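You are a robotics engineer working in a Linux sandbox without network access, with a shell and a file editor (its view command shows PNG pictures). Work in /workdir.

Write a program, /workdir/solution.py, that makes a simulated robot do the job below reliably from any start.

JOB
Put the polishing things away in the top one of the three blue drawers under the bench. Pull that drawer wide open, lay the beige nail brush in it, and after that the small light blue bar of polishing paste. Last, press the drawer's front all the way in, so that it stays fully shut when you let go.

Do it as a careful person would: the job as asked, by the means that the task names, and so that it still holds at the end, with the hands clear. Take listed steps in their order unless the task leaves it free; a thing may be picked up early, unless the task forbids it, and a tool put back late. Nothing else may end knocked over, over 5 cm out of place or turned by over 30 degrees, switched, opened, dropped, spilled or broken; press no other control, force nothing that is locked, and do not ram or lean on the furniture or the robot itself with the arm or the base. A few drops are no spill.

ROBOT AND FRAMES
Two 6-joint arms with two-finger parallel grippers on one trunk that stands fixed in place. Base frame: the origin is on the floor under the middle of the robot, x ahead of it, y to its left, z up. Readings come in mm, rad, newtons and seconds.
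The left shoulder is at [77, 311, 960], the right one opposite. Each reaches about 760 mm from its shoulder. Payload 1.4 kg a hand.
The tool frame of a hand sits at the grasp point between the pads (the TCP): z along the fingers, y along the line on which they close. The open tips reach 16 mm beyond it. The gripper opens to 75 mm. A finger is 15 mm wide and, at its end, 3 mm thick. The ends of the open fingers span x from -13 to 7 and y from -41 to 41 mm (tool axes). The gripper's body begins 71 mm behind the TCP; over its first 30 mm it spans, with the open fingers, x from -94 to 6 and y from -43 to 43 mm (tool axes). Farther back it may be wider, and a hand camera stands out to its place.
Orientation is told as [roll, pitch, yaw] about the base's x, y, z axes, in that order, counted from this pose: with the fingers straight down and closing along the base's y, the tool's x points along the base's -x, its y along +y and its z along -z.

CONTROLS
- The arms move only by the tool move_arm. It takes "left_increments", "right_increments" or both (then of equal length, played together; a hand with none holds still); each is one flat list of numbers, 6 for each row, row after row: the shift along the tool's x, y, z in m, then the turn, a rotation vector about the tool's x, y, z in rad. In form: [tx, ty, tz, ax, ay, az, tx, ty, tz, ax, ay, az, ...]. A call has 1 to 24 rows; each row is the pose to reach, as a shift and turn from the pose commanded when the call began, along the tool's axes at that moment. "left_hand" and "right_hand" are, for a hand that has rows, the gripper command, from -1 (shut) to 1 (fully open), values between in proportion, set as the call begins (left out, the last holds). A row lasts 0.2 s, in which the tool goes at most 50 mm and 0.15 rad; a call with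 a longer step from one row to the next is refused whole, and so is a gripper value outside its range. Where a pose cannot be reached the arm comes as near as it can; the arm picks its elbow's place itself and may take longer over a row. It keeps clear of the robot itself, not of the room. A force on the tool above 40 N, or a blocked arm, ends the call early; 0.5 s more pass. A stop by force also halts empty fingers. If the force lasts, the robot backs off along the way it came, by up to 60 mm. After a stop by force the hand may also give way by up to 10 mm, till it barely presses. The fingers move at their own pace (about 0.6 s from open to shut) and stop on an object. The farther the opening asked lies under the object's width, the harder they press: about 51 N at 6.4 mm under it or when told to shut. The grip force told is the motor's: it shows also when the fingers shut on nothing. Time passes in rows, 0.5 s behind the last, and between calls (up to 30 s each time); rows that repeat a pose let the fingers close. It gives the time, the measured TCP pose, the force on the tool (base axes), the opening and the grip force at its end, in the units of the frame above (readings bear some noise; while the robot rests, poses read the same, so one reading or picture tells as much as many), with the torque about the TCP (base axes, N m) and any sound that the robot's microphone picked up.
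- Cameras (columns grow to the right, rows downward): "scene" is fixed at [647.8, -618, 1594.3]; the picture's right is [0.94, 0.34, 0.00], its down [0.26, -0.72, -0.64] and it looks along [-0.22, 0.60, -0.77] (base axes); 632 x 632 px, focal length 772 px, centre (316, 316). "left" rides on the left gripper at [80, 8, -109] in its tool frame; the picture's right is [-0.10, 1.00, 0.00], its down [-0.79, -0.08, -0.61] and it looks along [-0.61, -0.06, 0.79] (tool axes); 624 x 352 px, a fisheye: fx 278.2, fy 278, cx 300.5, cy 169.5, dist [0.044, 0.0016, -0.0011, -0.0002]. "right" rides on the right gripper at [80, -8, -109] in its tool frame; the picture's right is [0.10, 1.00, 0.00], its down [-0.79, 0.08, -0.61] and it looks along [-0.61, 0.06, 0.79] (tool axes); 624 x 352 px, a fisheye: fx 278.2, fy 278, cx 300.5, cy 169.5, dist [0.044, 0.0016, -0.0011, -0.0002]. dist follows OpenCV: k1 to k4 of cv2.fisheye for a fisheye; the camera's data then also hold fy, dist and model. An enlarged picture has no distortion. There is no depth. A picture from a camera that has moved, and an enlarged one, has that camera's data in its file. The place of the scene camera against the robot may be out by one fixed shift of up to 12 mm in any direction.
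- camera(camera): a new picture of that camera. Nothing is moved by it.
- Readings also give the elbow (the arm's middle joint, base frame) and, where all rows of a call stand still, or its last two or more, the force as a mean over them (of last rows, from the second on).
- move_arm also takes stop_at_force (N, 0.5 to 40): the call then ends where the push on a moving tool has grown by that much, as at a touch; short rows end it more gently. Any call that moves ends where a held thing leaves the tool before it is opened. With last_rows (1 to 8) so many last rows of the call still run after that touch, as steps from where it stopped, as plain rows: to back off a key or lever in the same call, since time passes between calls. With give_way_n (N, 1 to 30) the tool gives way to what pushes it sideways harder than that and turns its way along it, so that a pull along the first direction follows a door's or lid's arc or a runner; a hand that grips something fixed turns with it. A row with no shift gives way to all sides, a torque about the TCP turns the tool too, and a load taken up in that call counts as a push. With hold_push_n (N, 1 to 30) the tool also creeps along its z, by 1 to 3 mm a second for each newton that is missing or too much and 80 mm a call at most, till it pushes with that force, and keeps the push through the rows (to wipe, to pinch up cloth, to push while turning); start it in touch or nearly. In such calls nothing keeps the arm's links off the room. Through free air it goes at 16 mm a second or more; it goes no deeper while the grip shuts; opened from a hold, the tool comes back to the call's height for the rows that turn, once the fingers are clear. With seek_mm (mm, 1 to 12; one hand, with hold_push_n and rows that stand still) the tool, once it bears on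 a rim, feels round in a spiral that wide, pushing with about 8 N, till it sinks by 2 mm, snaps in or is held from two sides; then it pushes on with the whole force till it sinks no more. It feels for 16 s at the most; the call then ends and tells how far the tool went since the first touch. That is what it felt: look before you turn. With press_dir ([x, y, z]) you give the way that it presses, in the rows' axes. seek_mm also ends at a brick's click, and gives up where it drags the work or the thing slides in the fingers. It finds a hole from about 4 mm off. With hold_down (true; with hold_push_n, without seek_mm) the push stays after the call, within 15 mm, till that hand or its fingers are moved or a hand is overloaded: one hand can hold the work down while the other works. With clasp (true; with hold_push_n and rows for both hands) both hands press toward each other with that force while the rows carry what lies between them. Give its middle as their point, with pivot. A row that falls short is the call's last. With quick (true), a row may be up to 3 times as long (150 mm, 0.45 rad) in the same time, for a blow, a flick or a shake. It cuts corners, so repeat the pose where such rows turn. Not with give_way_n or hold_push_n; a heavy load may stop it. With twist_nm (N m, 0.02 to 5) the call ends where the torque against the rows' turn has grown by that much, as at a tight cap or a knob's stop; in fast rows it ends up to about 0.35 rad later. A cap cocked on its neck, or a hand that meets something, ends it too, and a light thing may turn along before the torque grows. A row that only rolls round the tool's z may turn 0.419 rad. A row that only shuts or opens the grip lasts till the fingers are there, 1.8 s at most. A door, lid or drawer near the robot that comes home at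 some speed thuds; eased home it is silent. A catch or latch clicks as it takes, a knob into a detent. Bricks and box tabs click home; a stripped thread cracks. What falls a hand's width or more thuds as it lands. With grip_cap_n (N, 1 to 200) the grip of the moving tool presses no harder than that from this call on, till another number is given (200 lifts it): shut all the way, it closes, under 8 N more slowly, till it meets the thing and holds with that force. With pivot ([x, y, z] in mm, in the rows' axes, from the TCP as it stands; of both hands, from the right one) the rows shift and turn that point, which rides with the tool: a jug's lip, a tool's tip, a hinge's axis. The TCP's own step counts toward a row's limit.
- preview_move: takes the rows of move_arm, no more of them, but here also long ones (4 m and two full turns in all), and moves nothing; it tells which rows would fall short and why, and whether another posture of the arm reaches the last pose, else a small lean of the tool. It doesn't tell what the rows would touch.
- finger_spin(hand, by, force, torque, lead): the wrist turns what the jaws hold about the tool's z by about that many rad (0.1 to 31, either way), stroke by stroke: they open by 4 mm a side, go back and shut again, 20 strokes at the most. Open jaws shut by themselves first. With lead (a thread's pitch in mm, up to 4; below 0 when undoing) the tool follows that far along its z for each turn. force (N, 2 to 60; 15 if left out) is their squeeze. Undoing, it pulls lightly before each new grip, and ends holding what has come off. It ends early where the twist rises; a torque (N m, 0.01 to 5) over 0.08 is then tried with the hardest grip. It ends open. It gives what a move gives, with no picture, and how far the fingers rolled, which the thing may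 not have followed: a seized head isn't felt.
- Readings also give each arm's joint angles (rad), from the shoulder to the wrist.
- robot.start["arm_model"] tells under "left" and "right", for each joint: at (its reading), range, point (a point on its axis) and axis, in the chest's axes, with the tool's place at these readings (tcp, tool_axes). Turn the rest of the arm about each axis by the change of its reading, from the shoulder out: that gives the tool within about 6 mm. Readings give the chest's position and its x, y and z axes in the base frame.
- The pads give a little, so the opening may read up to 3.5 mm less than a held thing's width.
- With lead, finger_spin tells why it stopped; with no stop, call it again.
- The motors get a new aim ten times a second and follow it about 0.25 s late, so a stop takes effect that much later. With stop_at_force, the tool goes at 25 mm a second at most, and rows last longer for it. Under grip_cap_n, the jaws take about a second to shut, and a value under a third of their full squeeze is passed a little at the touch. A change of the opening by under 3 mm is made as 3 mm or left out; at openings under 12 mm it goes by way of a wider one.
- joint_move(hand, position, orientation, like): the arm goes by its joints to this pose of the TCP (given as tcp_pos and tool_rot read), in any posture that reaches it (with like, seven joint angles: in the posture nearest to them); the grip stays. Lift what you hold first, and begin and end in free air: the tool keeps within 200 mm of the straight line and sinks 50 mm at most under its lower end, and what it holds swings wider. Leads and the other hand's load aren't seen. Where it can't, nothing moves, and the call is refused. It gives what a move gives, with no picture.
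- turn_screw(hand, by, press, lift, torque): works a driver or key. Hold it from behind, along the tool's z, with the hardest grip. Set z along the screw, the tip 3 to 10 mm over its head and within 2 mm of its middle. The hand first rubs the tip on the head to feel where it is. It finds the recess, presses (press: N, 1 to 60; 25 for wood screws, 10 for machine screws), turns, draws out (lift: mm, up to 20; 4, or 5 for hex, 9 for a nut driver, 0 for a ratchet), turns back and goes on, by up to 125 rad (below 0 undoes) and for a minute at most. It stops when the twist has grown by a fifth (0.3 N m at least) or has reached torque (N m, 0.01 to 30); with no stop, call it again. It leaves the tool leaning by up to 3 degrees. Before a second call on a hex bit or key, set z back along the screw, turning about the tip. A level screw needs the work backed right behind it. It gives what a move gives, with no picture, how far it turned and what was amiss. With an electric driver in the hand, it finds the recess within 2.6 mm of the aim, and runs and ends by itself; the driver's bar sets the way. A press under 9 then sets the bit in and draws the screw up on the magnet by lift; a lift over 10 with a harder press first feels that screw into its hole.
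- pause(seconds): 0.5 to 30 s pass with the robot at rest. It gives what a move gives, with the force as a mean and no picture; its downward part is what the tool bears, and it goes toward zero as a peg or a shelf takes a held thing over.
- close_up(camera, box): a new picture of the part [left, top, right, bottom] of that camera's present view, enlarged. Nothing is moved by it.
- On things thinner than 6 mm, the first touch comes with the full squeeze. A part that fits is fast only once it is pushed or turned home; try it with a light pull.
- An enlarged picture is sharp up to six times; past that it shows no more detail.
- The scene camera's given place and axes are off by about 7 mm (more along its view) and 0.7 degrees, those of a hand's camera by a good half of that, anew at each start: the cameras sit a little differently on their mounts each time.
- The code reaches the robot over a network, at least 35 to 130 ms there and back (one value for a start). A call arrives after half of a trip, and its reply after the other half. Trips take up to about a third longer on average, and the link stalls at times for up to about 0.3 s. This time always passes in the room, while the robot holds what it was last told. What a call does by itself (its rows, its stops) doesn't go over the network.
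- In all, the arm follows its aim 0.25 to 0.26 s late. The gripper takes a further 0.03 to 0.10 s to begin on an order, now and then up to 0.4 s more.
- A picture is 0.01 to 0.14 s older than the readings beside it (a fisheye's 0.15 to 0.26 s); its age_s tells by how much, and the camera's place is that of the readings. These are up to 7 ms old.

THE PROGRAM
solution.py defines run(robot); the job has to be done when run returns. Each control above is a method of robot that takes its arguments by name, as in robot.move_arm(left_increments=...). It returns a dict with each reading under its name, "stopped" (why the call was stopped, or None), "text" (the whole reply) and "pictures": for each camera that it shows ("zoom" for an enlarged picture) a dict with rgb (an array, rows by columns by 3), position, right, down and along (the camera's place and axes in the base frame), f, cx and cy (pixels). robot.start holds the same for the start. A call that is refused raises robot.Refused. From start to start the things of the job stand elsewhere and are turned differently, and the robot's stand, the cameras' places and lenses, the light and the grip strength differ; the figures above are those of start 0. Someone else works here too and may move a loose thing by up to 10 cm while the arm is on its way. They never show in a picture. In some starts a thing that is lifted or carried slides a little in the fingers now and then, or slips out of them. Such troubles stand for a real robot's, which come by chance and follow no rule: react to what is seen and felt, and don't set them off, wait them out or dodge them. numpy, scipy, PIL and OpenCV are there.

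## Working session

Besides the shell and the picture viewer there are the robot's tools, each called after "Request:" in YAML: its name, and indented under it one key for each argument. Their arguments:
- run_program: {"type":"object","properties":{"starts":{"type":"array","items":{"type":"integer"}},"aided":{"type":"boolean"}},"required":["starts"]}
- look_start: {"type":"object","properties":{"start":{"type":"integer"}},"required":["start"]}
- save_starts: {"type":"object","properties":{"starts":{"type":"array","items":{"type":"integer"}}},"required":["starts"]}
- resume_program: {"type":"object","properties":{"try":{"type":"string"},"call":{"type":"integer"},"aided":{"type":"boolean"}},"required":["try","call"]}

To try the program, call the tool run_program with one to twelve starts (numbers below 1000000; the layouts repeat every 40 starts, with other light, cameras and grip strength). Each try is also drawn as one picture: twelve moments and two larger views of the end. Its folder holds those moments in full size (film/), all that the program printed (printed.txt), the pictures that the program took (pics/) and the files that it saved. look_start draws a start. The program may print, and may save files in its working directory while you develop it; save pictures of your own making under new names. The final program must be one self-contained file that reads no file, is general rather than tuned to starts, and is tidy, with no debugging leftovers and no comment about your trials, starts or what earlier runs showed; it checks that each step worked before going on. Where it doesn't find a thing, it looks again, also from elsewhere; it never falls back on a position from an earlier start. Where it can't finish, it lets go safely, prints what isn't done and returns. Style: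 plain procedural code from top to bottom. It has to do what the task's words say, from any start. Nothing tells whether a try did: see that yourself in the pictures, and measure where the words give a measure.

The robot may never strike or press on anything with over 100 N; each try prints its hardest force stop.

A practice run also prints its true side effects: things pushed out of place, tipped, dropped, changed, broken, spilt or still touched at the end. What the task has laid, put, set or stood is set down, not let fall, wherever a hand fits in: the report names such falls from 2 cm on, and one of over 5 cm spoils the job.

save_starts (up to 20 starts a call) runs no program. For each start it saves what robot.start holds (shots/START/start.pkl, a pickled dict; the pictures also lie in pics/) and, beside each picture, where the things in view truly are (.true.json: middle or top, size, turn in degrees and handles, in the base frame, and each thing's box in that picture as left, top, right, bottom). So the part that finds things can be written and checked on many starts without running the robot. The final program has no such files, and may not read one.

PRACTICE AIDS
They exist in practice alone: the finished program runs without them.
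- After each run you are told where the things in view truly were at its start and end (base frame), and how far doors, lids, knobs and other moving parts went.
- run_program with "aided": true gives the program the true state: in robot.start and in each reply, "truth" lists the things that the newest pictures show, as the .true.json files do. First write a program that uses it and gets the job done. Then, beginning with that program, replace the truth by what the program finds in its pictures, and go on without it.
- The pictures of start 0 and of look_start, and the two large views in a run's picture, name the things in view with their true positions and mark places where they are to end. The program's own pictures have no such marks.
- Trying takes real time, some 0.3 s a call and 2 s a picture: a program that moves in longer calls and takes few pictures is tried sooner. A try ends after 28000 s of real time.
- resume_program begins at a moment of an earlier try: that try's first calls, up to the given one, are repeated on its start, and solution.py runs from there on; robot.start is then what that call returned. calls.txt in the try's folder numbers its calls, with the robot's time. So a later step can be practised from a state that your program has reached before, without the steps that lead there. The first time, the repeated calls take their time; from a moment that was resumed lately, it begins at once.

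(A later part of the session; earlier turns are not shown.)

View /tmp/m0.png

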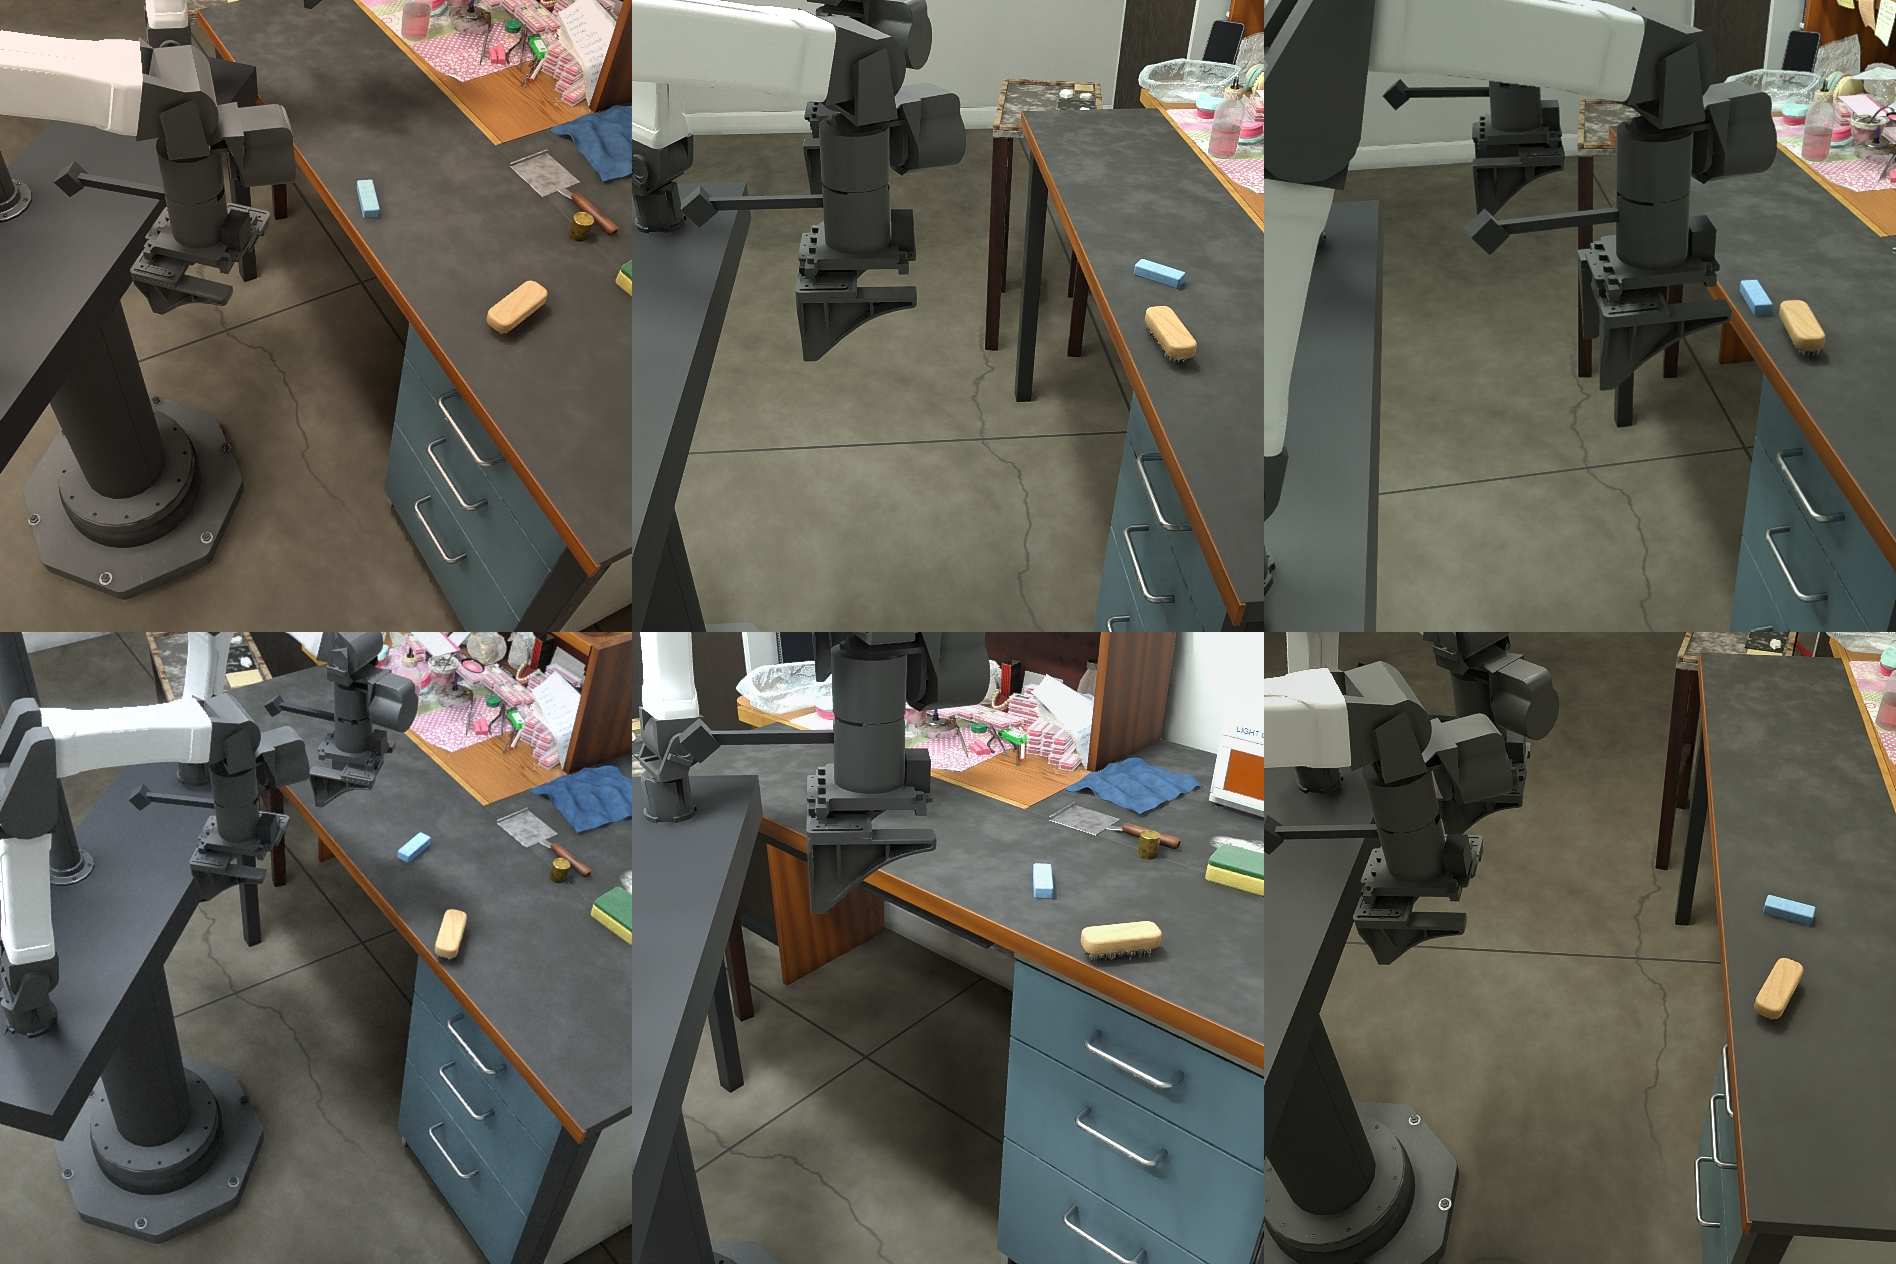

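View /tmp/m6.png

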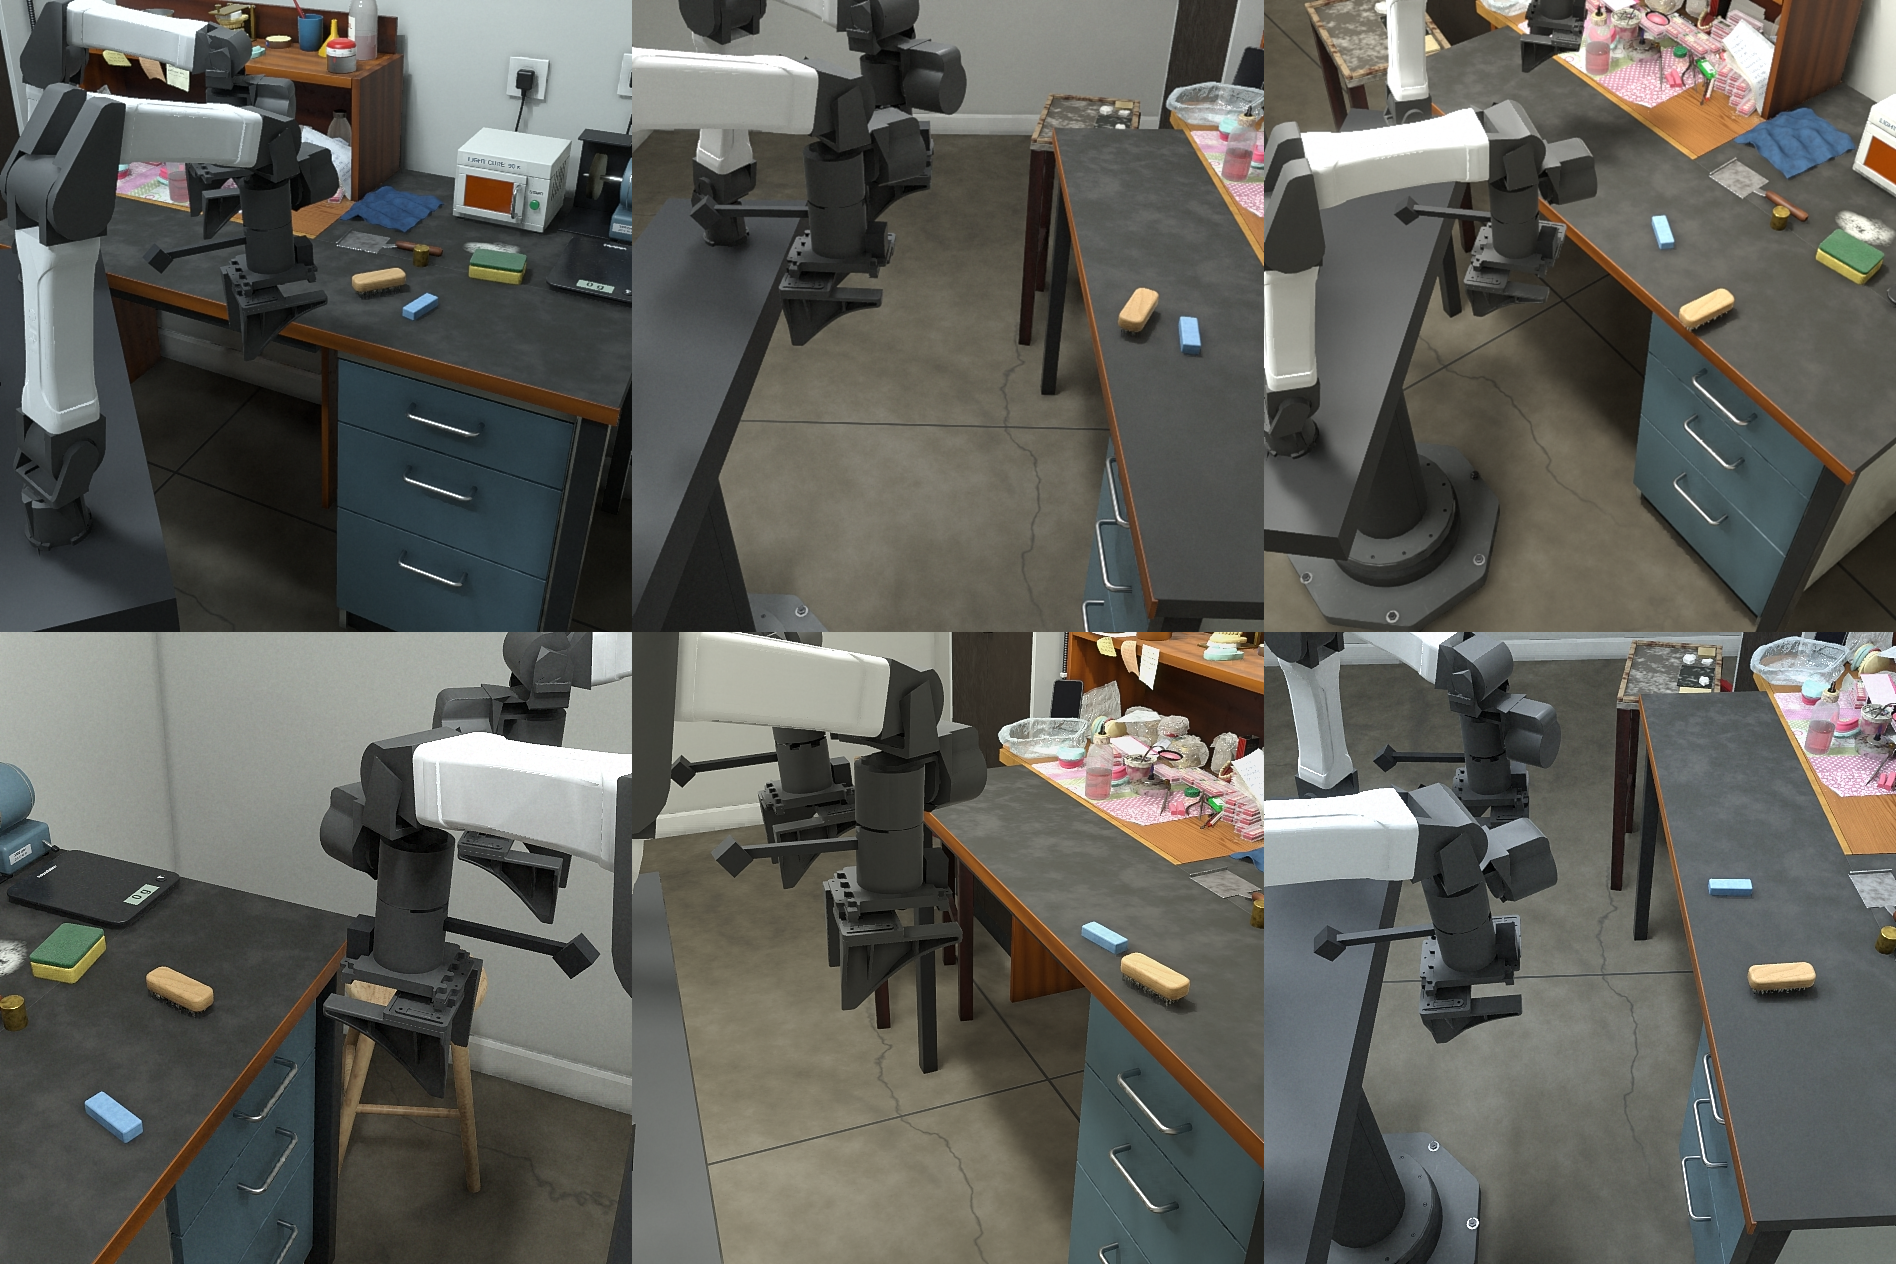

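View /tmp/m12.png

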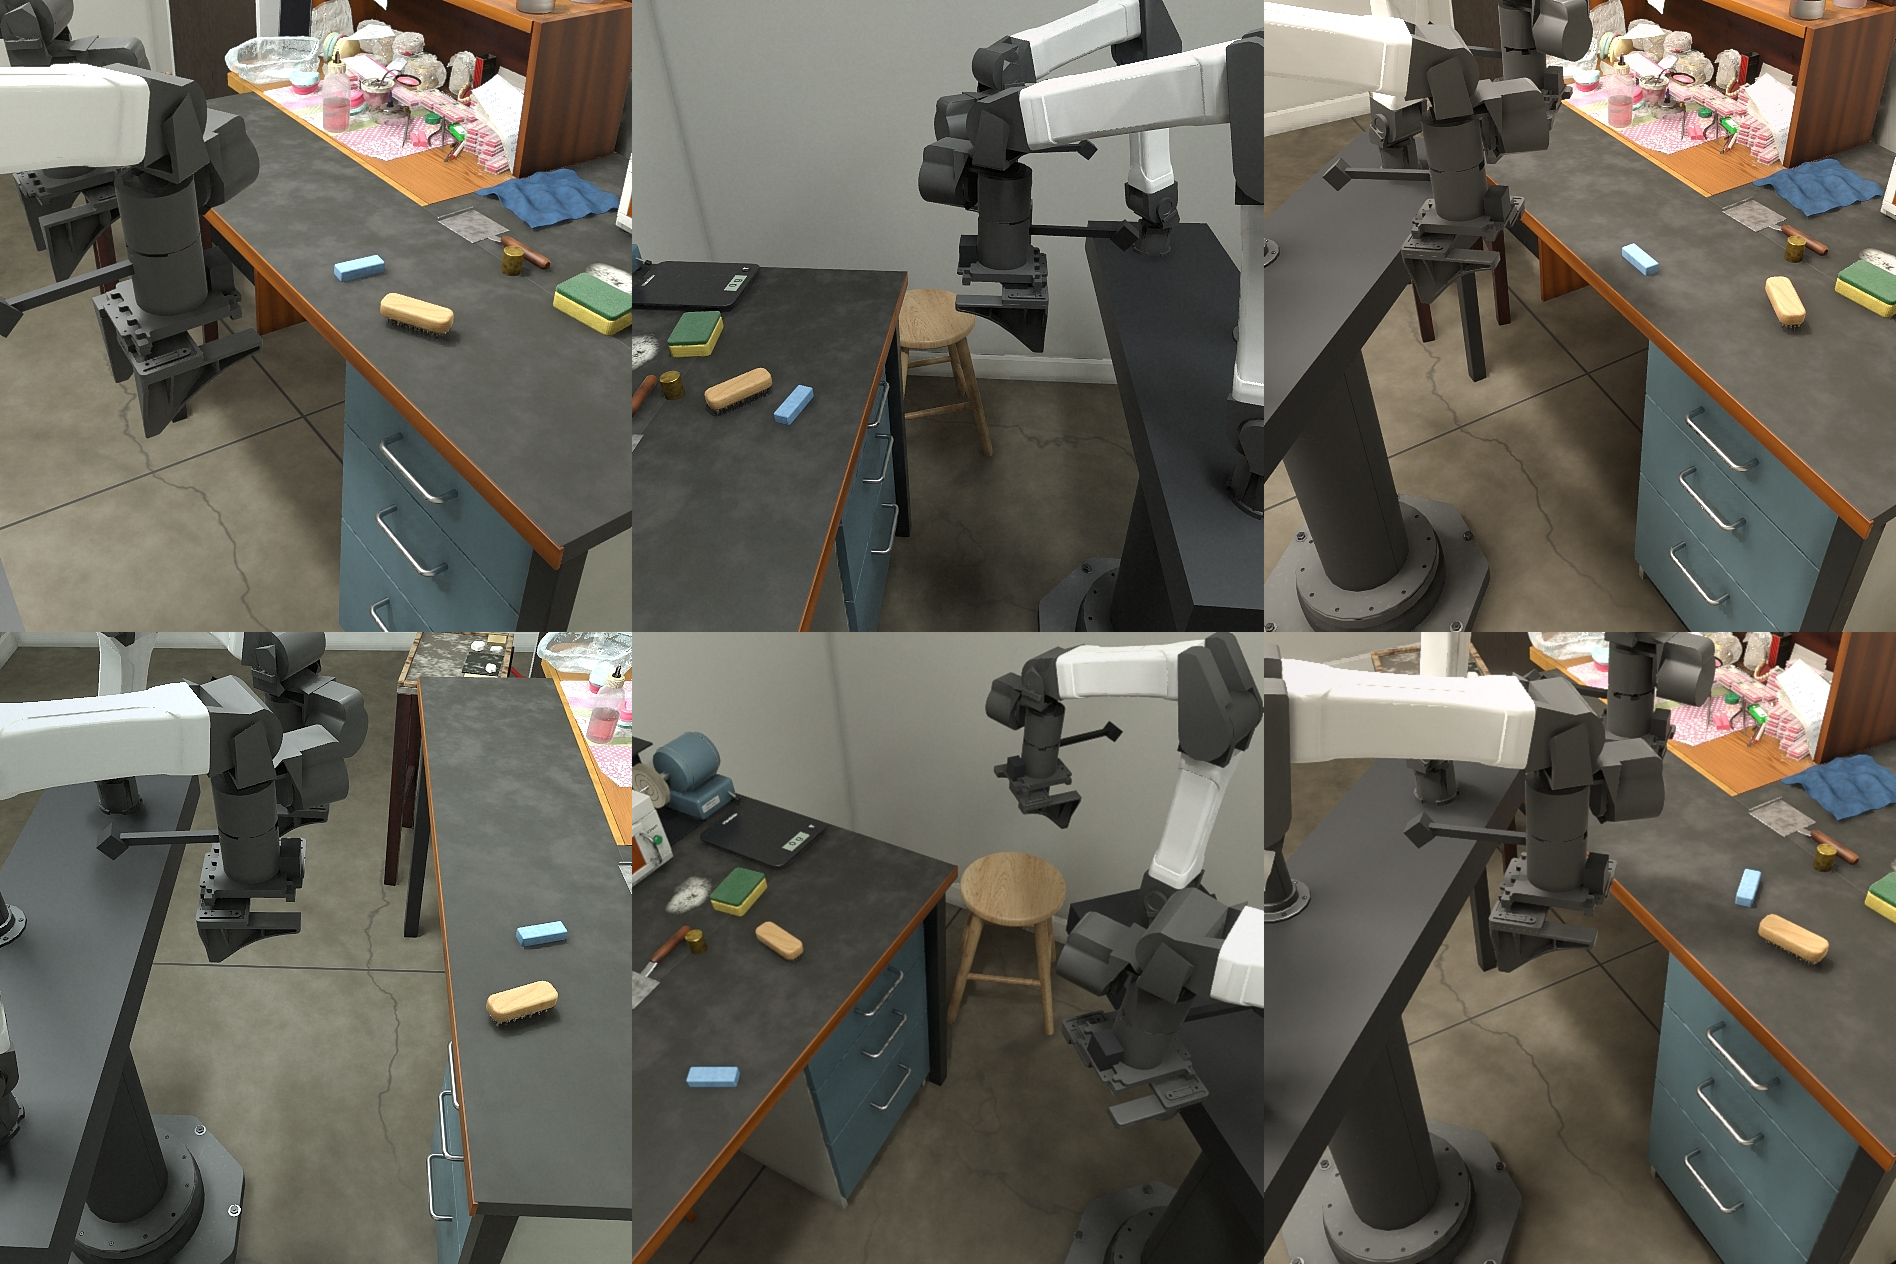

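```bash
mkdir -p /workdir/dev; cd /workdir; cat > dev/kin0.py <<'E'
import pickle, numpy as np
from scipy.spatial.transform import Rotation as Rot
for i in [0,1,16]:
    s=pickle.load(open(f'shots/{i}/start.pkl','rb'))
    for h in ['left','right']:
        m=s['arm_model'][h]
        P=np.array(m['point']);A=np.array(m['axis']);T=np.array(m['tcp']);X=np.array(m['tool_axes'])
        q=np.array(m['at'])
        # zero config
        pts=P.copy();ax=A.copy();t=T.copy();R=X.T.copy()
        q0=np.array([0,0,0,np.pi/2,np.pi/2,np.pi/2,0])
        for j in range(6,-1,-1):
            if j==2: continue
            r=Rot.from_rotvec(A[j]/np.linalg.norm(A[j])*(q0[j]-q[j])).as_matrix()
            t=r@(t-P[j])+P[j];R=r@R
            for k in range(j+1,7):
                pts[k]=r@(pts[k]-P[j])+P[j];ax[k]=r@ax[k]
        print(i,h,np.round(pts,1).tolist(),np.round(ax,3).tolist(),np.round(t,1),np.round(R,3).tolist())
E
python3 dev/kin0.py
```

```text
0 left [[60.0, 300.0, -40.9], [79.9, 300.0, 0.0], [79.9, 300.0, 0.0], [80.0, 300.0, 264.0], [325.0, 300.0, 324.0], [364.5, 300.0, 250.0], [325.0, 300.0, 214.7]] [[0.0, 0.0, -1.0], [-0.0, 1.0, 0.0], [0.0, 0.0, 0.0], [-0.0, 1.0, -0.0], [-0.0, 1.0, -0.0], [1.0, 0.0, 0.0], [-0.0, 0.0, 1.0]] [281.  300.   83.7] [[-1.0, -0.0, 0.0], [-0.0, 1.0, -0.0], [-0.0, -0.0, -1.0]]
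0 right [[60.0, -300.0, -40.9], [80.0, -300.0, 0.0], [80.0, -300.0, 0.0], [80.1, -300.0, 264.0], [325.0, -300.0, 324.0], [364.5, -300.0, 250.0], [325.0, -300.0, 214.7]] [[0.0, 0.0, 1.0], [0.0, 1.0, 0.0], [0.0, 0.0, 0.0], [0.0, 1.0, 0.0], [0.0, 1.0, -0.0], [-1.0, 0.0, 0.0], [-0.0, -0.0, -1.0]] [ 281.  -299.9   83.7] [[-1.0, -0.0, -0.0], [-0.0, 1.0, -0.0], [0.0, -0.0, -1.0]]
1 left [[60.0, 300.0, -40.9], [80.0, 299.9, 0.0], [80.0, 299.9, 0.0], [80.0, 300.0, 263.9], [324.9, 300.0, 324.0], [364.5, 300.0, 250.0], [325.0, 300.0, 214.7]] [[0.0, 0.0, -1.0], [0.0, 1.0, 0.0], [0.0, 0.0, 0.0], [0.0, 1.0, 0.0], [0.0, 1.0, 0.0], [1.0, -0.0, 0.0], [-0.0, 0.0, 1.0]] [281.  300.   83.7] [[-1.0, -0.0, 0.0], [-0.0, 1.0, -0.0], [-0.0, -0.0, -1.0]]
1 right [[60.0, -300.0, -40.9], [80.0, -300.0, 0.0], [80.0, -300.0, 0.0], [80.0, -300.0, 264.0], [325.0, -300.0, 324.0], [364.5, -300.1, 250.0], [325.0, -300.0, 214.7]] [[0.0, 0.0, 1.0], [0.0, 1.0, 0.0], [0.0, 0.0, 0.0], [0.0, 1.0, -0.0], [0.0, 1.0, 0.0], [-1.0, 0.0, -0.0], [-0.0, -0.0, -1.0]] [ 281.  -300.    83.7] [[-1.0, 0.0, -0.0], [-0.0, 1.0, -0.0], [0.0, -0.0, -1.0]]
16 left [[60.0, 300.0, -40.9], [80.0, 299.9, 0.0], [80.0, 299.9, 0.0], [80.0, 300.0, 264.0], [325.0, 299.9, 324.0], [364.5, 300.0, 249.9], [325.0, 300.0, 214.7]] [[0.0, 0.0, -1.0], [0.0, 1.0, 0.0], [0.0, 0.0, 0.0], [0.0, 1.0, -0.0], [0.0, 1.0, 0.0], [1.0, -0.0, 0.0], [0.0, -0.0, 1.0]] [281.  299.9  83.7] [[-1.0, 0.0, -0.0], [0.0, 1.0, 0.0], [0.0, 0.0, -1.0]]
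16 right [[60.0, -300.0, -40.9], [80.0, -300.0, 0.0], [80.0, -300.0, 0.0], [80.0, -299.9, 264.0], [325.0, -300.0, 324.0], [364.5, -300.0, 250.0], [325.0, -300.0, 214.7]] [[0.0, 0.0, 1.0], [-0.0, 1.0, 0.0], [0.0, 0.0, 0.0], [-0.0, 1.0, 0.0], [-0.0, 1.0, 0.0], [-1.0, -0.0, 0.0], [-0.0, 0.0, -1.0]] [ 281.  -300.    83.7] [[-1.0, 0.0, -0.0], [0.0, 1.0, 0.0], [0.0, 0.0, -1.0]]
```

```bash
cd /workdir; cat > dev/kin.py <<'E'
import numpy as np
from scipy.spatial.transform import Rotation as Rot
BASE={'left':np.array([60.,300.,960.]),'right':np.array([60.,-300.,960.])}
SH=20.;UP=264.;FO=np.hypot(245,60);BEND=np.arctan2(60,245);L4=74.;TL=166.3;TO=44.
Z=np.array([0,0,1.])
R0=np.diag([-1.,1,-1])
def rot_of(rpy): return Rot.from_euler('xyz',rpy).as_matrix()@R0
def ik(hand,p,R):
    """vectorised: p (...,3), R (...,3,3) -> q (...,6) canonical, stretch, pts"""
    x=R[...,:,0];y=R[...,:,1];z=R[...,:,2]
    W=p-TL*z-TO*x-BASE[hand]
    az=np.arctan2(W[...,1],W[...,0])
    u=np.stack([np.cos(az),np.sin(az),0*az],-1);v=np.stack([-np.sin(az),np.cos(az),0*az],-1)
    zu=(z*u).sum(-1);zv=(z*v).sum(-1)
    t=np.arctan2(zu,z[...,2]); t=np.where(t<-0.5,t+2*np.pi,t)
    r=np.hypot(W[...,0],W[...,1])-SH-L4*np.sin(t);h=W[...,2]-L4*np.cos(t)
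    D=np.hypot(r,h)
    Dc=np.clip(D,20,UP+FO-1e-6)
    e=np.arccos((Dc**2-UP**2-FO**2)/(2*UP*FO))
    q1=np.arctan2(r,h)-np.arctan2(FO*np.sin(e),UP+FO*np.cos(e))
    q3=e+BEND
    q4=t-q1-q3
    q5=np.arcsin(np.clip(zv,-1,1))
    a=u*np.cos(t)[...,None]-Z*np.sin(t)[...,None]   # tool x at q6=0
    q6=np.arctan2((np.cross(a,x)*z).sum(-1),(a*x).sum(-1))
    return np.stack([az,q1,q3,q4,q5,q6],-1),D
def fk(hand,q):
    az,q1,q3,q4,q5,q6=q
    u=np.array([np.cos(az),np.sin(az),0]);v=np.array([-np.sin(az),np.cos(az),0])
    d=lambda t:u*np.sin(t)+Z*np.cos(t)
    S=BASE[hand]+SH*u;E=S+UP*d(q1);J=E+FO*d(q1+q3-BEND);t=q1+q3+q4;W=J+L4*d(t)
    z=d(t)*np.cos(q5)+v*np.sin(q5);a=d(t+np.pi/2)
    x=a*np.cos(q6)+np.cross(z,a)*np.sin(q6)
    return W+TL*z+TO*x,np.stack([x,np.cross(z,x),z],1),(S,E,J,W)
if __name__=='__main__':
    import pickle
    for i in [0,1,16]:
        s=pickle.load(open(f'shots/{i}/start.pkl','rb'))
        for h in BASE:
            p=np.array(s[h+'_tcp_pos']);R=rot_of(s[h+'_tool_rot'])
            q,D=ik(h,p,R);print(h,np.round(q,3),s[h+'_joint angles'],np.round(fk(h,q)[0]-p,2))
E
python3 dev/kin.py
cat > dev/feas.py <<'E'
import sys;sys.path.insert(0,'dev')
from kin import *
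import json,os
def things(i):
    th={}
    for c in ['scene','right','left']:
        for t in json.load(open(f'shots/{i}/pics/000_{c}.true.json'))['things']: th.setdefault(t['name'],t)
    return th
def cands(c,yaw,L):
    out=[]
    A,P,B,S,F=np.meshgrid(np.radians(np.arange(-75,76,5)),np.radians(np.arange(-45,46,5)),np.radians(np.arange(-30,31,5)),np.array([-1,-.5,0,.5,1])*(L/2-22),[0,np.pi],indexing='ij')
    A,P,B,S,F=[a.ravel() for a in (A,P,B,S,F)]
    R=Rot.from_euler('ZXY',np.stack([yaw+F+P,B,-A],1)).as_matrix()@R0
    p=np.array(c)+S[:,None]*np.array([np.cos(yaw),np.sin(yaw),0])
    return p,R,A,P,B,S
if __name__=='__main__':
  for i in range(20):
    th=things(i);hd=np.array(th['top drawer']['handles'][0]);n=-np.array(th['top drawer']['axis']);n/=np.linalg.norm(n)
    for nm in ['nail brush','polishing paste bar']:
        t=th[nm];c=np.array(t['centre']);c[2]=803 if nm=='nail brush' else 795
        p,R,A,P,B,S=cands(c,np.radians(t['yaw']),t['size'][0])
        res=[]
        for h in BASE:
            q,D=ik(h,p,R)
            ok=(D<510)&(abs(q[:,3])<1.45)&(abs(q[:,4])<1.45)&(abs(q[:,5])<2.0)
            for pt,r in [((80,0,-109),20),((50,0,-120),15),((-94,43,-71),5),((-94,-43,-71),5),((6,43,-71),5),((6,-43,-71),5)]:
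                w=p+R@np.array(pt,float)
                ok&=(w[:,2]-r>780)|((w-hd)@n+r<0)
            cost=np.degrees(abs(P))+np.degrees(abs(B))*1.5+np.degrees(abs(A))*.1+abs(S)*.3
            if ok.any():
                k=np.argmin(np.where(ok,cost,1e9));res.append(f'{h[0]} a{np.degrees(A[k]):.0f} p{np.degrees(P[k]):.0f} b{np.degrees(B[k]):.0f} s{S[k]:.0f}')
            else: res.append(h[0]+' -')
        print(i,nm[:4],'depth %.0f'%((c-hd)@n),'side %.0f'%((c-hd)@np.cross(Z,n)),' | '.join(res))
E
python3 dev/feas.py
```

```text
left [0.581 0.09  1.649 1.4   0.01  0.578] [-0.579, 0.091, 0.0, 1.648, 1.4, 1.583, -0.578] [ 0. -0. -0.]
right [0.523 0.236 1.598 1.303 0.008 0.519] [0.524, 0.236, 0.0, 1.6, 1.302, 1.562, 0.52] [ 0.  0. -0.]
left [-0.503  0.201  1.542  1.394 -0.008 -0.499] [0.503, 0.199, 0.0, 1.543, 1.395, 1.562, 0.499] [ 0. -0. -0.]
right [0.523 0.234 1.599 1.296 0.007 0.523] [0.524, 0.236, 0.0, 1.597, 1.297, 1.564, 0.522] [-0.  0. -0.]
left [-0.892  0.539  1.17   1.43  -0.008 -0.887] [0.892, 0.538, 0.0, 1.171, 1.428, 1.564, 0.887] [-0.  0. -0.]
right [-1.038  0.044  1.819  1.273 -0.003 -1.035] [-1.037, 0.045, 0.0, 1.819, 1.274, 1.574, -1.033] [ 0. -0. -0.]
0 nail depth 103 side 62 l a75 p-20 b0 s0 | r a75 p0 b0 s13
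0 poli depth 30 side 351 l a0 p0 b0 s0 | r a75 p-5 b0 s0
1 nail depth 38 side 122 l a75 p30 b0 s-13 | r -
1 poli depth 77 side 290 l a75 p0 b0 s-6 | r -
2 nail depth 37 side 119 l a60 p35 b0 s0 | r a75 p-20 b0 s-13
2 poli depth 17 side 222 l a65 p20 b0 s6 | r a75 p-35 b-25 s13
3 nail depth 25 side 114 l a-30 p0 b0 s0 | r a65 p0 b0 s0
3 poli depth 99 side 337 l a0 p0 b0 s0 | r a70 p0 b0 s0
4 nail depth 28 side 45 l a45 p0 b0 s0 | r a50 p0 b0 s0
4 poli depth 102 side 214 l a0 p0 b0 s0 | r a70 p-10 b0 s-13
5 nail depth 47 side 39 l - | r a75 p-15 b0 s26
5 poli depth 82 side 202 l a70 p0 b0 s0 | r -
6 nail depth 146 side 181 l a25 p0 b0 s0 | r -
6 poli depth 116 side 89 l a50 p0 b0 s0 | r a70 p0 b0 s13
7 nail depth 49 side 213 l a70 p-15 b0 s0 | r -
7 poli depth 117 side 171 l - | r -
8 nail depth 23 side 74 l a-50 p0 b0 s0 | r a45 p0 b0 s0
8 poli depth 98 side 262 l a0 p0 b0 s0 | r a65 p-35 b0 s6
9 nail depth 120 side 34 l a75 p0 b0 s26 | r a60 p0 b0 s13
9 poli depth 72 side 248 l a40 p0 b0 s0 | r a75 p40 b0 s13
10 nail depth 34 side 53 l a75 p25 b0 s-26 | r a70 p-45 b-25 s-13
10 poli depth 40 side 188 l a75 p20 b0 s6 | r -
11 nail depth 98 side 83 l a75 p0 b0 s-13 | r a75 p5 b0 s-26
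11 poli depth 66 side 298 l a45 p0 b0 s0 | r -
12 nail depth 78 side 105 l a65 p10 b0 s26 | r -
12 poli depth 87 side 257 l a50 p0 b0 s0 | r -
13 nail depth 174 side 163 l a55 p-25 b-10 s13 | r -
13 poli depth 89 side 176 l a0 p0 b-20 s0 | r a60 p-40 b0 s0
14 nail depth 164 side 58 l a55 p10 b15 s0 | r -
14 poli depth 60 side 274 l a0 p0 b0 s0 | r a70 p-40 b0 s0
15 nail depth 73 side 8 l a75 p-15 b0 s0 | r a45 p0 b0 s0
15 poli depth 125 side 154 l a55 p-10 b0 s-13 | r -
16 nail depth 151 side 89 l - | r a45 p0 b0 s0
16 poli depth 71 side 347 l - | r a65 p0 b0 s0
17 nail depth 108 side 36 l a25 p0 b0 s0 | r a55 p30 b30 s26
17 poli depth 139 side 165 l a0 p0 b0 s0 | r -
18 nail depth 93 side 29 l a55 p40 b30 s0 | r a55 p0 b-10 s-26
18 poli depth 53 side 281 l a30 p0 b0 s0 | r -
19 nail depth 44 side 64 l a70 p40 b0 s0 | r a65 p-20 b0 s-13
19 poli depth 97 side 193 l a65 p0 b0 s0 | r -
```

```bash
cd /workdir; sed '/^if __name__/,$d' dev/kin.py > dev/k.py
cat > dev/lib0.py <<'E'
import pickle,time
LOG=[]
S={}
def rec(r,tag=''):
    S['r']=r
    d=dict(r);d['tag']=tag;LOG.append(d);return r
def pose(h,r=None):
    r=r or S['r'];return np.array(r[h+'_tcp_pos']),rot_of(r[h+'_tool_rot'])
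def rows_to(h,poses):
    p0,Q=pose(h);out=[]
    for p,R in poses: out+=list(Q.T@(p-p0)/1000)+list(Rot.from_matrix(Q.T@R).as_rotvec())
    return [float(a) for a in out]
def line(p0,Q,p,R,step=40,turn=.12):
    w=Rot.from_matrix(Q.T@R).as_rotvec();n=int(max(1,np.ceil(np.linalg.norm(p-p0)/step),np.ceil(np.linalg.norm(w)/turn)))
    return [(p0+(p-p0)*k/n,Q@Rot.from_rotvec(w*k/n).as_matrix()) for k in range(1,n+1)]
def goto(robot,h,p,R,step=40,tag='',**kw):
    p=np.array(p,float)
    while True:
        ps=line(*pose(h),p,R,step)
        t=time.time()
        r=rec(robot.move_arm(**{h+'_increments':rows_to(h,ps[:24])},**kw),tag)
        pp,RR=pose(h)
        print(tag,h,'n',len(ps),'err',np.round(pp-p,1),np.round(np.degrees(Rot.from_matrix(RR@R.T).as_rotvec()),1),'F',r[h+'_wrist_force'],'stop',r['stopped'],'pics',list(r.get('pictures',{})),'t',r['clock'],round(time.time()-t,1))
        if len(ps)<=24 or r['stopped']: return r
def frame(z,x):
    z=np.array(z,float);z/=np.linalg.norm(z);x=np.array(x,float);x=x-z*(x@z);x/=np.linalg.norm(x)
    return np.stack([x,np.cross(z,x),z],1)
def save(): pickle.dump(LOG,open('log.pkl','wb'))
E
cat > dev/e1.py <<'E'
def run(robot):
    r=rec(robot.start,'start')
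    print(r.keys())
    th={t['name']:t for t in r['truth']} if isinstance(r['truth'],list) else None
    print(type(r['truth']), str(r['truth'])[:600])
    for box in [[0,0,316,316],[316,0,632,316],[0,316,316,632],[316,316,632,632]]:
        z=rec(robot.close_up(camera='scene',box=box),'zoom')
    print(z.keys(),z['text'],{k:v for k,v in z['pictures']['zoom'].items() if k!='rgb'},z['pictures']['zoom']['rgb'].shape)
    S['r']=r
    hd=np.array(th['top drawer']['handles'][0]);n=-np.array(th['top drawer']['axis']);n/=np.linalg.norm(n);e=np.cross(Z,n)
    h='right'
    a=np.radians(40);z=n*np.cos(a)-Z*np.sin(a);R=frame(z,e)
    r=goto(robot,h,hd-200*z+40*Z,R,tag='far');print(r['text'])
    goto(robot,h,hd-200*z+40*Z,R,tag='far2')
    for d in [150,100,60]:
        goto(robot,h,hd-d*z,R,tag=f'd{d}')
        r=rec(robot.camera(camera=h),'cam');print(r.keys())
        if h+'_tcp_pos' not in r: S['r']=LOG[-2]
    pv=robot.preview_move(right_increments=[0,0,0.05,0,0,0,0,0,.3,0,0,0]);print(pv)
    save()
E
cat dev/k.py dev/lib0.py dev/e1.py > solution.py
```

```text
(no output)
```

Request:
run_program:
  starts: [4]
  aided: true

```text
start 4: the program ran to its end; ended at 7 s after 13 calls; force stops 0; side effects: none; picture: runs/002_start4/film.png
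truly, at the start (base frame, mm): top drawer middle [771.0, 114.0, 612.0], slid to 0.0 (shut 0.0, open 320.0); nail brush middle [634.0, 40.0, 797.0], turned 8.0 degrees; polishing paste bar middle [567.0, 211.0, 789.0], turned 83.0 degrees; torch head middle [361.0, 746.0, 917.0], turned -65.0 degrees; alcohol torch middle [361.0, 746.0, 844.0], turned -65.0 degrees; wax stick middle [520.0, 723.0, 785.0], turned -72.0 degrees; wax spatula middle [498.0, 753.0, 790.0], turned -85.0 degrees; wax stick middle [534.0, 731.0, 786.0], turned -75.0 degrees
truly, at the end (base frame, mm): top drawer middle [771.0, 114.0, 612.0], slid to 0.0 (shut 0.0, open 320.0); nail brush middle [634.0, 40.0, 797.0], turned 8.0 degrees; polishing paste bar middle [567.0, 211.0, 789.0], turned 83.0 degrees; middle drawer middle [762.0, 104.0, 430.0], slid to 0.0 (shut 0.0, open 320.0); torch head middle [361.0, 746.0, 917.0], turned -65.0 degrees; alcohol torch middle [361.0, 746.0, 844.0], turned -65.0 degrees; sponge middle [852.0, 216.0, 796.0]; tall snuffing thimble middle [735.0, 297.0, 797.0], turned -45.0 degrees; wax stick middle [520.0, 723.0, 785.0], turned -72.0 degrees; wax spatula middle [498.0, 753.0, 790.0], turned -85.0 degrees; hot rim plate middle [710.0, 379.0, 789.0], turned -42.0 degrees; wax stick middle [534.0, 731.0, 786.0], turned -75.0 degrees
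truly, parts that move: top drawer slides from 0 (shut) to 320 (open) mm: 0 at the start, 0 to 0 on the way, 0 at the end; middle drawer slides from 0 (shut) to 320 (open) mm: 0 at the start, 0 to 0 on the way, 0 at the end
s'])
d100 right n 2 err [ 3.2 -0.5  3.1] [ 0.3 -1.  -0.2] F [-6.2, -1.7, 4.2] stop None pics [] t 5.6 0.9
dict_keys(['stopped', 'text', 'taken', 'truth', 'pictures'])
d60 right n 2 err [ 0.1  0.3 -0.4] [ 0.2 -0.4  0.1] F [-9.2, -2.7, 5.9] stop None pics [] t 6.6 1.0
dict_keys(['stopped', 'text', 'taken', 'truth', 'pictures'])
{'stopped': None, 'text': 'right hand would fall short: row 2 (row 2: the arm is stretched; short by 227.0 mm and 0.0 rad; no clear posture reaches the last pose from here)', 'right hand would fall short': 'row 2 (row 2: the arm is stretched; short by 227.0 mm and 0.0 rad; no clear posture reaches the last pose from here)', 'truth': [{'name': 'top drawer', 'centre': [771.0, 114.0, 612.0], 'handles': [[646.0, -12.0, 647.0]], 'moves': 'slides', 'axis': [-0.71, -0.71, 0.0], 'now': 0.0, 'shut_open': [0.0, 320.0]}, {'name': 'nail brush', 'centre': [634.0, 40.0, 797.0], 'size': [95.0, 36.0, 34.0], 'yaw': 8.0, 'tilt': 0, 'foot_top_z': [780.0, 814.0]}, {'name': 'polishing paste bar', 'centre': [567.0, 211.0, 789.0], 'size': [70.0, 25.0, 18.0], 'yaw': 83.0, 'tilt': 0, 'foot_top_z': [780.0, 798.0]}, {'name': 'middle drawer', 'centre': [762.0, 104.0, 430.0], 'handles': [[646.0, -12.0, 511.0]], 'moves': 'slides', 'axis': [-0.71, -0.71, 0.0], 'now': 0.0, 'shut_open': [0.0, 320.0]}, {'name': 'torch head', 'centre': [361.0, 746.0, 917.0], 'size': [34.0, 33.0, 44.0], 'yaw': -65.0, 'tilt': 0, 'foot_top_z': [895.0, 939.0]}, {'name': 'alcohol torch', 'centre': [361.0, 746.0, 844.0], 'size': [54.0, 53.0, 126.0], 'yaw': -65.0, 'tilt': 0, 'foot_top_z':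 [781.0, 907.0]}, {'name': 'sponge', 'centre': [852.0, 216.0, 796.0], 'corners': [[906.0, 213.0, 783.0], [834.0, 267.0, 783.0], [798.0, 219.0, 797.0], [870.0, 165.0, 809.0]], 'top_z': 812.0}, {'name': 'tall snuffing thimble', 'centre': [735.0, 297.0, 797.0], 'size': [30.0, 29.0, 34.0], 'yaw': -45.0, 'tilt': 0, 'foot_top_z': [780.0, 814.0]}, {'name': 'wax stick', 'centre': [520.0, 723.0, 785.0], 'size': [43.0, 12.0, 9.0], 'yaw': -72.0, 'tilt': 0, 'foot_top_z': [781.0, 790.0]}, {'name': 'wax spatula', 'centre': [498.0, 753.0, 790.0], 'size': [136.0, 6.0, 6.0], 'yaw': -85.0, 'tilt': 19, 'foot_top_z': [778.0, 802.0]}, {'name': 'hot rim plate', 'centre': [710.0, 379.0, 789.0], 'size': [202.0, 75.0, 18.0], 'yaw': -42.0, 'tilt': 0, 'foot_top_z': [780.0, 798.0]}, {'name': 'wax stick', 'centre': [534.0, 731.0, 786.0], 'size': [54.0, 14.0, 11.0], 'yaw': -75.0, 'tilt': 0, 'foot_top_z': [781.0, 792.0]}], 'pictures': {}}
```

```bash
cd /workdir; ls -R runs/002_start4 | head -60; cut -c1-500 runs/002_start4/printed.txt | head -70; cat runs/002_start4/calls.txt | cut -c1-200
```

```text
runs/002_start4:
calls.txt
film
film.png
log.pkl
pics
printed.txt
solution.py

runs/002_start4/film:
00_0s.png
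01_0s.png
02_0s.png
03_6s.png
04_6s.png
05_6s.png
06_6s.png
07_6s.png
08_6s.png
09_7s.png
10_7s.png
11_7s.png

runs/002_start4/pics:
000_left.json
000_left.png
000_right.json
000_right.png
000_scene.json
000_scene.png
001_zoom.json
001_zoom.png
002_zoom.json
002_zoom.png
003_zoom.json
003_zoom.png
004_zoom.json
004_zoom.png
008_right.json
008_right.png
011_right.json
011_right.png
013_right.json
013_right.png
dict_keys(['stopped', 'text', 'clock', 'left_tcp_pos', 'left_tool_rot', 'left_wrist_force', 'left_moment', 'left_gripper_width', 'left_grasp_force', 'left_joint angles', 'left_elbow', 'right_tcp_pos', 'right_tool_rot', 'right_wrist_force', 'right_moment', 'right_gripper_width', 'right_grasp_force', 'right_joint angles', 'right_elbow', 'chest position', 'chest axes', 'truth', 'pictures', 'arm_model'])
<class 'list'> [{'name': 'top drawer', 'centre': [771.0, 114.0, 612.0], 'handles': [[646.0, -12.0, 647.0]], 'moves': 'slides', 'axis': [-0.71, -0.71, 0.0], 'now': 0.0, 'shut_open': [0.0, 320.0]}, {'name': 'nail brush', 'centre': [634.0, 40.0, 797.0], 'size': [95.0, 36.0, 34.0], 'yaw': 8.0, 'tilt': 0, 'foot_top_z': [780.0, 814.0]}, {'name': 'polishing paste bar', 'centre': [567.0, 211.0, 789.0], 'size': [70.0, 25.0, 18.0], 'yaw': 83.0, 'tilt': 0, 'foot_top_z': [780.0, 798.0]}, {'name': 'torch hea
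dict_keys(['stopped', 'text', '2.00 times; it has an f, cx and cy of its own', 'truth', 'pictures']) 2.00 times; it has an f, cx and cy of its own {'position': array([ 365.5, -812.6, 1366. ]), 'right': array([ 0.9982, -0.0606,  0.    ]), 'down': array([-0.0331, -0.545 , -0.8378]), 'along': array([ 0.0507,  0.8362, -0.546 ]), 'f': 1729.5, 'cx': 0.0, 'cy': 0.0, 'age_s': 0.047} (632, 632, 3)
far right n 10 err [-3.2  0.2  1.5] [-0.7  0.1  0. ] F [-1.7, -0.1, 1.2] stop None pics [] t 2.8 2.6
clock: 2.8
left_tcp_pos: [267.0, 455.6, 1019.5]
left_tool_rot: [0.012, 0.0, 0.002]
left_wrist_force: [0.2, 0.5, 0.8]
left_moment: [0.01, 0.01, -0.02]
left_gripper_width: 74.9
left_grasp_force: 0.1
left_joint angles: [-0.55, 0.093, 0.0, 1.573, 1.471, 1.583, -0.546]
left_elbow: [97.9, 322.9, 1223.0]
right_tcp_pos: [534.5, -120.1, 817.1]
right_tool_rot: [0.862, -0.007, -0.785]
right_wrist_force: [-1.7, -0.1, 1.2]
right_moment: [-0.1, 0.1, -0.03]
right_gripper_width: 74.9
right_grasp_force: 0.0
right_joint angles: [0.143, 0.714, 0.0, 1.892, -0.216, 1.101, 1.114]
right_elbow: [251.1, -273.2, 1159.9]
right joints allow a turn about the tool's z of: [0.873, -3.316]
chest position: [0.2, -0.0, 960.0]
chest axes: [[1.0, 0.0, 0.0], [0.0, 1.0, 0.0], [0.0, 0.0, 1.0]]
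far2 right n 1 err [ 1.3 -0.3  0.2] [ 0.  -0.   0.1] F [-4.4, -0.1, 0.9] stop None pics [] t 3.5 0.7
d150 right n 3 err [0.5 0.5 2.7] [0.7 0.  0.4] F [-1.0, -0.7, 0.6] stop None pics [] t 4.6 1.2
dict_keys(['stopped', 'text', 'taken', 'truth', 'pictures'])
d100 right n 2 err [ 3.2 -0.5  3.1] [ 0.3 -1.  -0.2] F [-6.2, -1.7, 4.2] stop None pics [] t 5.6 0.9
dict_keys(['stopped', 'text', 'taken', 'truth', 'pictures'])
d60 right n 2 err [ 0.1  0.3 -0.4] [ 0.2 -0.4  0.1] F [-9.2, -2.7, 5.9] stop None pics [] t 6.6 1.0
dict_keys(['stopped', 'text', 'taken', 'truth', 'pictures'])
{'stopped': None, 'text': 'right hand would fall short: row 2 (row 2: the arm is stretched; short by 227.0 mm and 0.0 rad; no clear posture reaches the last pose from here)', 'right hand would fall short': 'row 2 (row 2: the arm is stretched; short by 227.0 mm and 0.0 rad; no clear posture reaches the last pose from here)', 'truth': [{'name': 'top drawer', 'centre': [771.0, 114.0, 612.0], 'handles': [[646.0, -12.0, 647.0]], 'moves': 'slides', 'axis': [-0.71, -0.71, 0.0], 'now': 0.0, 'shut_open':
1 0.1 s close_up
2 0.1 s close_up
3 0.1 s close_up
4 0.2 s close_up
5 2.8 s move_arm
6 3.5 s move_arm
7 4.6 s move_arm
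8 4.7 s camera
9 5.6 s move_arm
10 5.7 s camera
11 6.6 s move_arm
12 6.7 s camera
13 6.7 s preview_move
```

View /workdir/runs/002_start4/film.png

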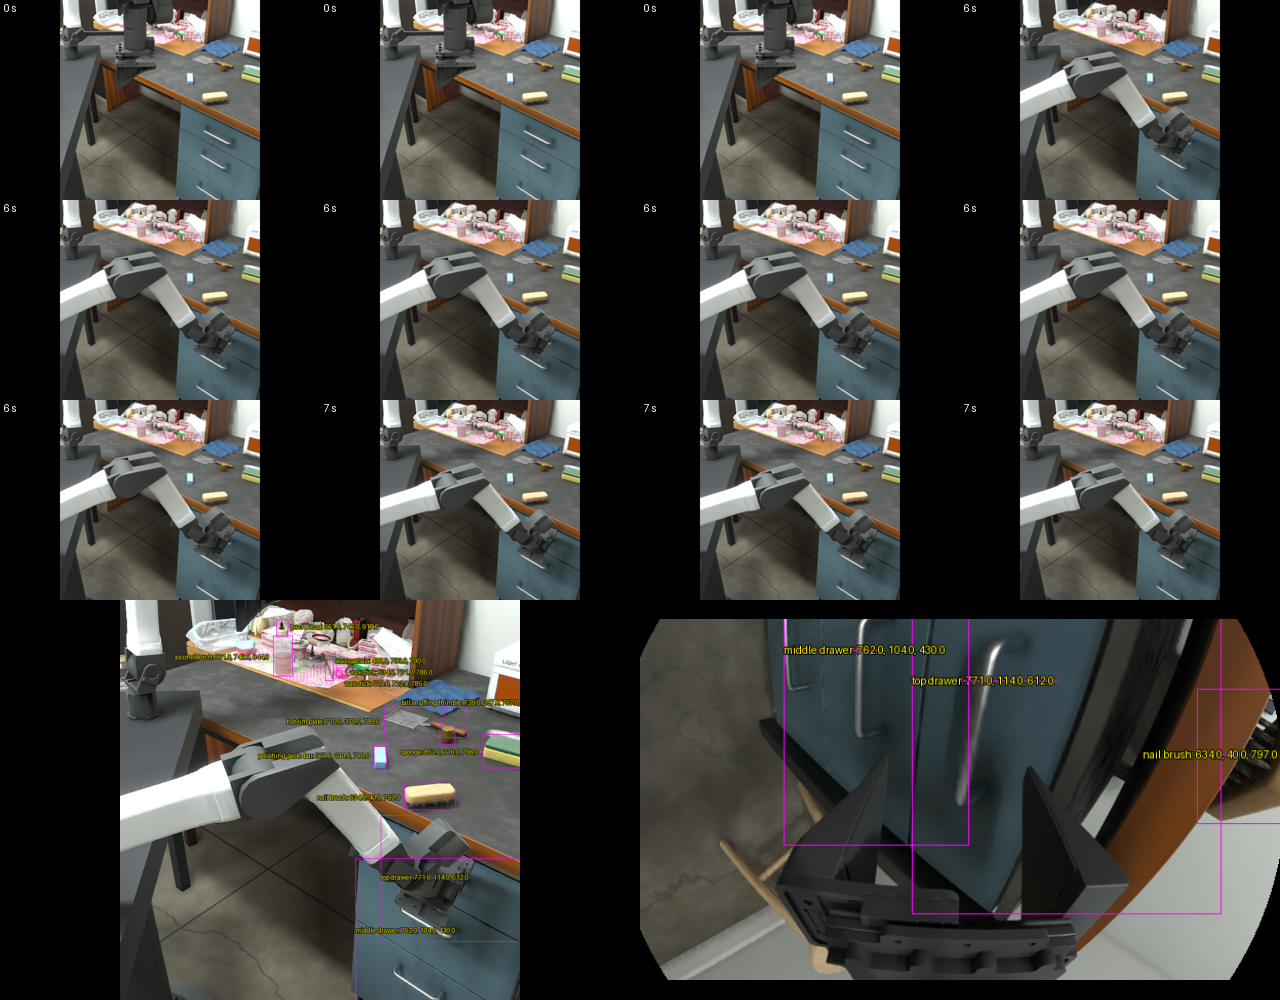

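```bash
cd /workdir/runs/002_start4/pics; python3 -c "
from PIL import Image
im=Image.new('RGB',(624+632,352*3))
for j,n in enumerate(['008','011','013']): im.paste(Image.open(n+'_right.png'),(0,352*j))
im.paste(Image.open('004_zoom.png'),(624,0))
im.paste(Image.open('002_zoom.png').crop((0,208,632,632)),(624,632))
im.save('/tmp/a.png')"
```

```text
(no output)
```

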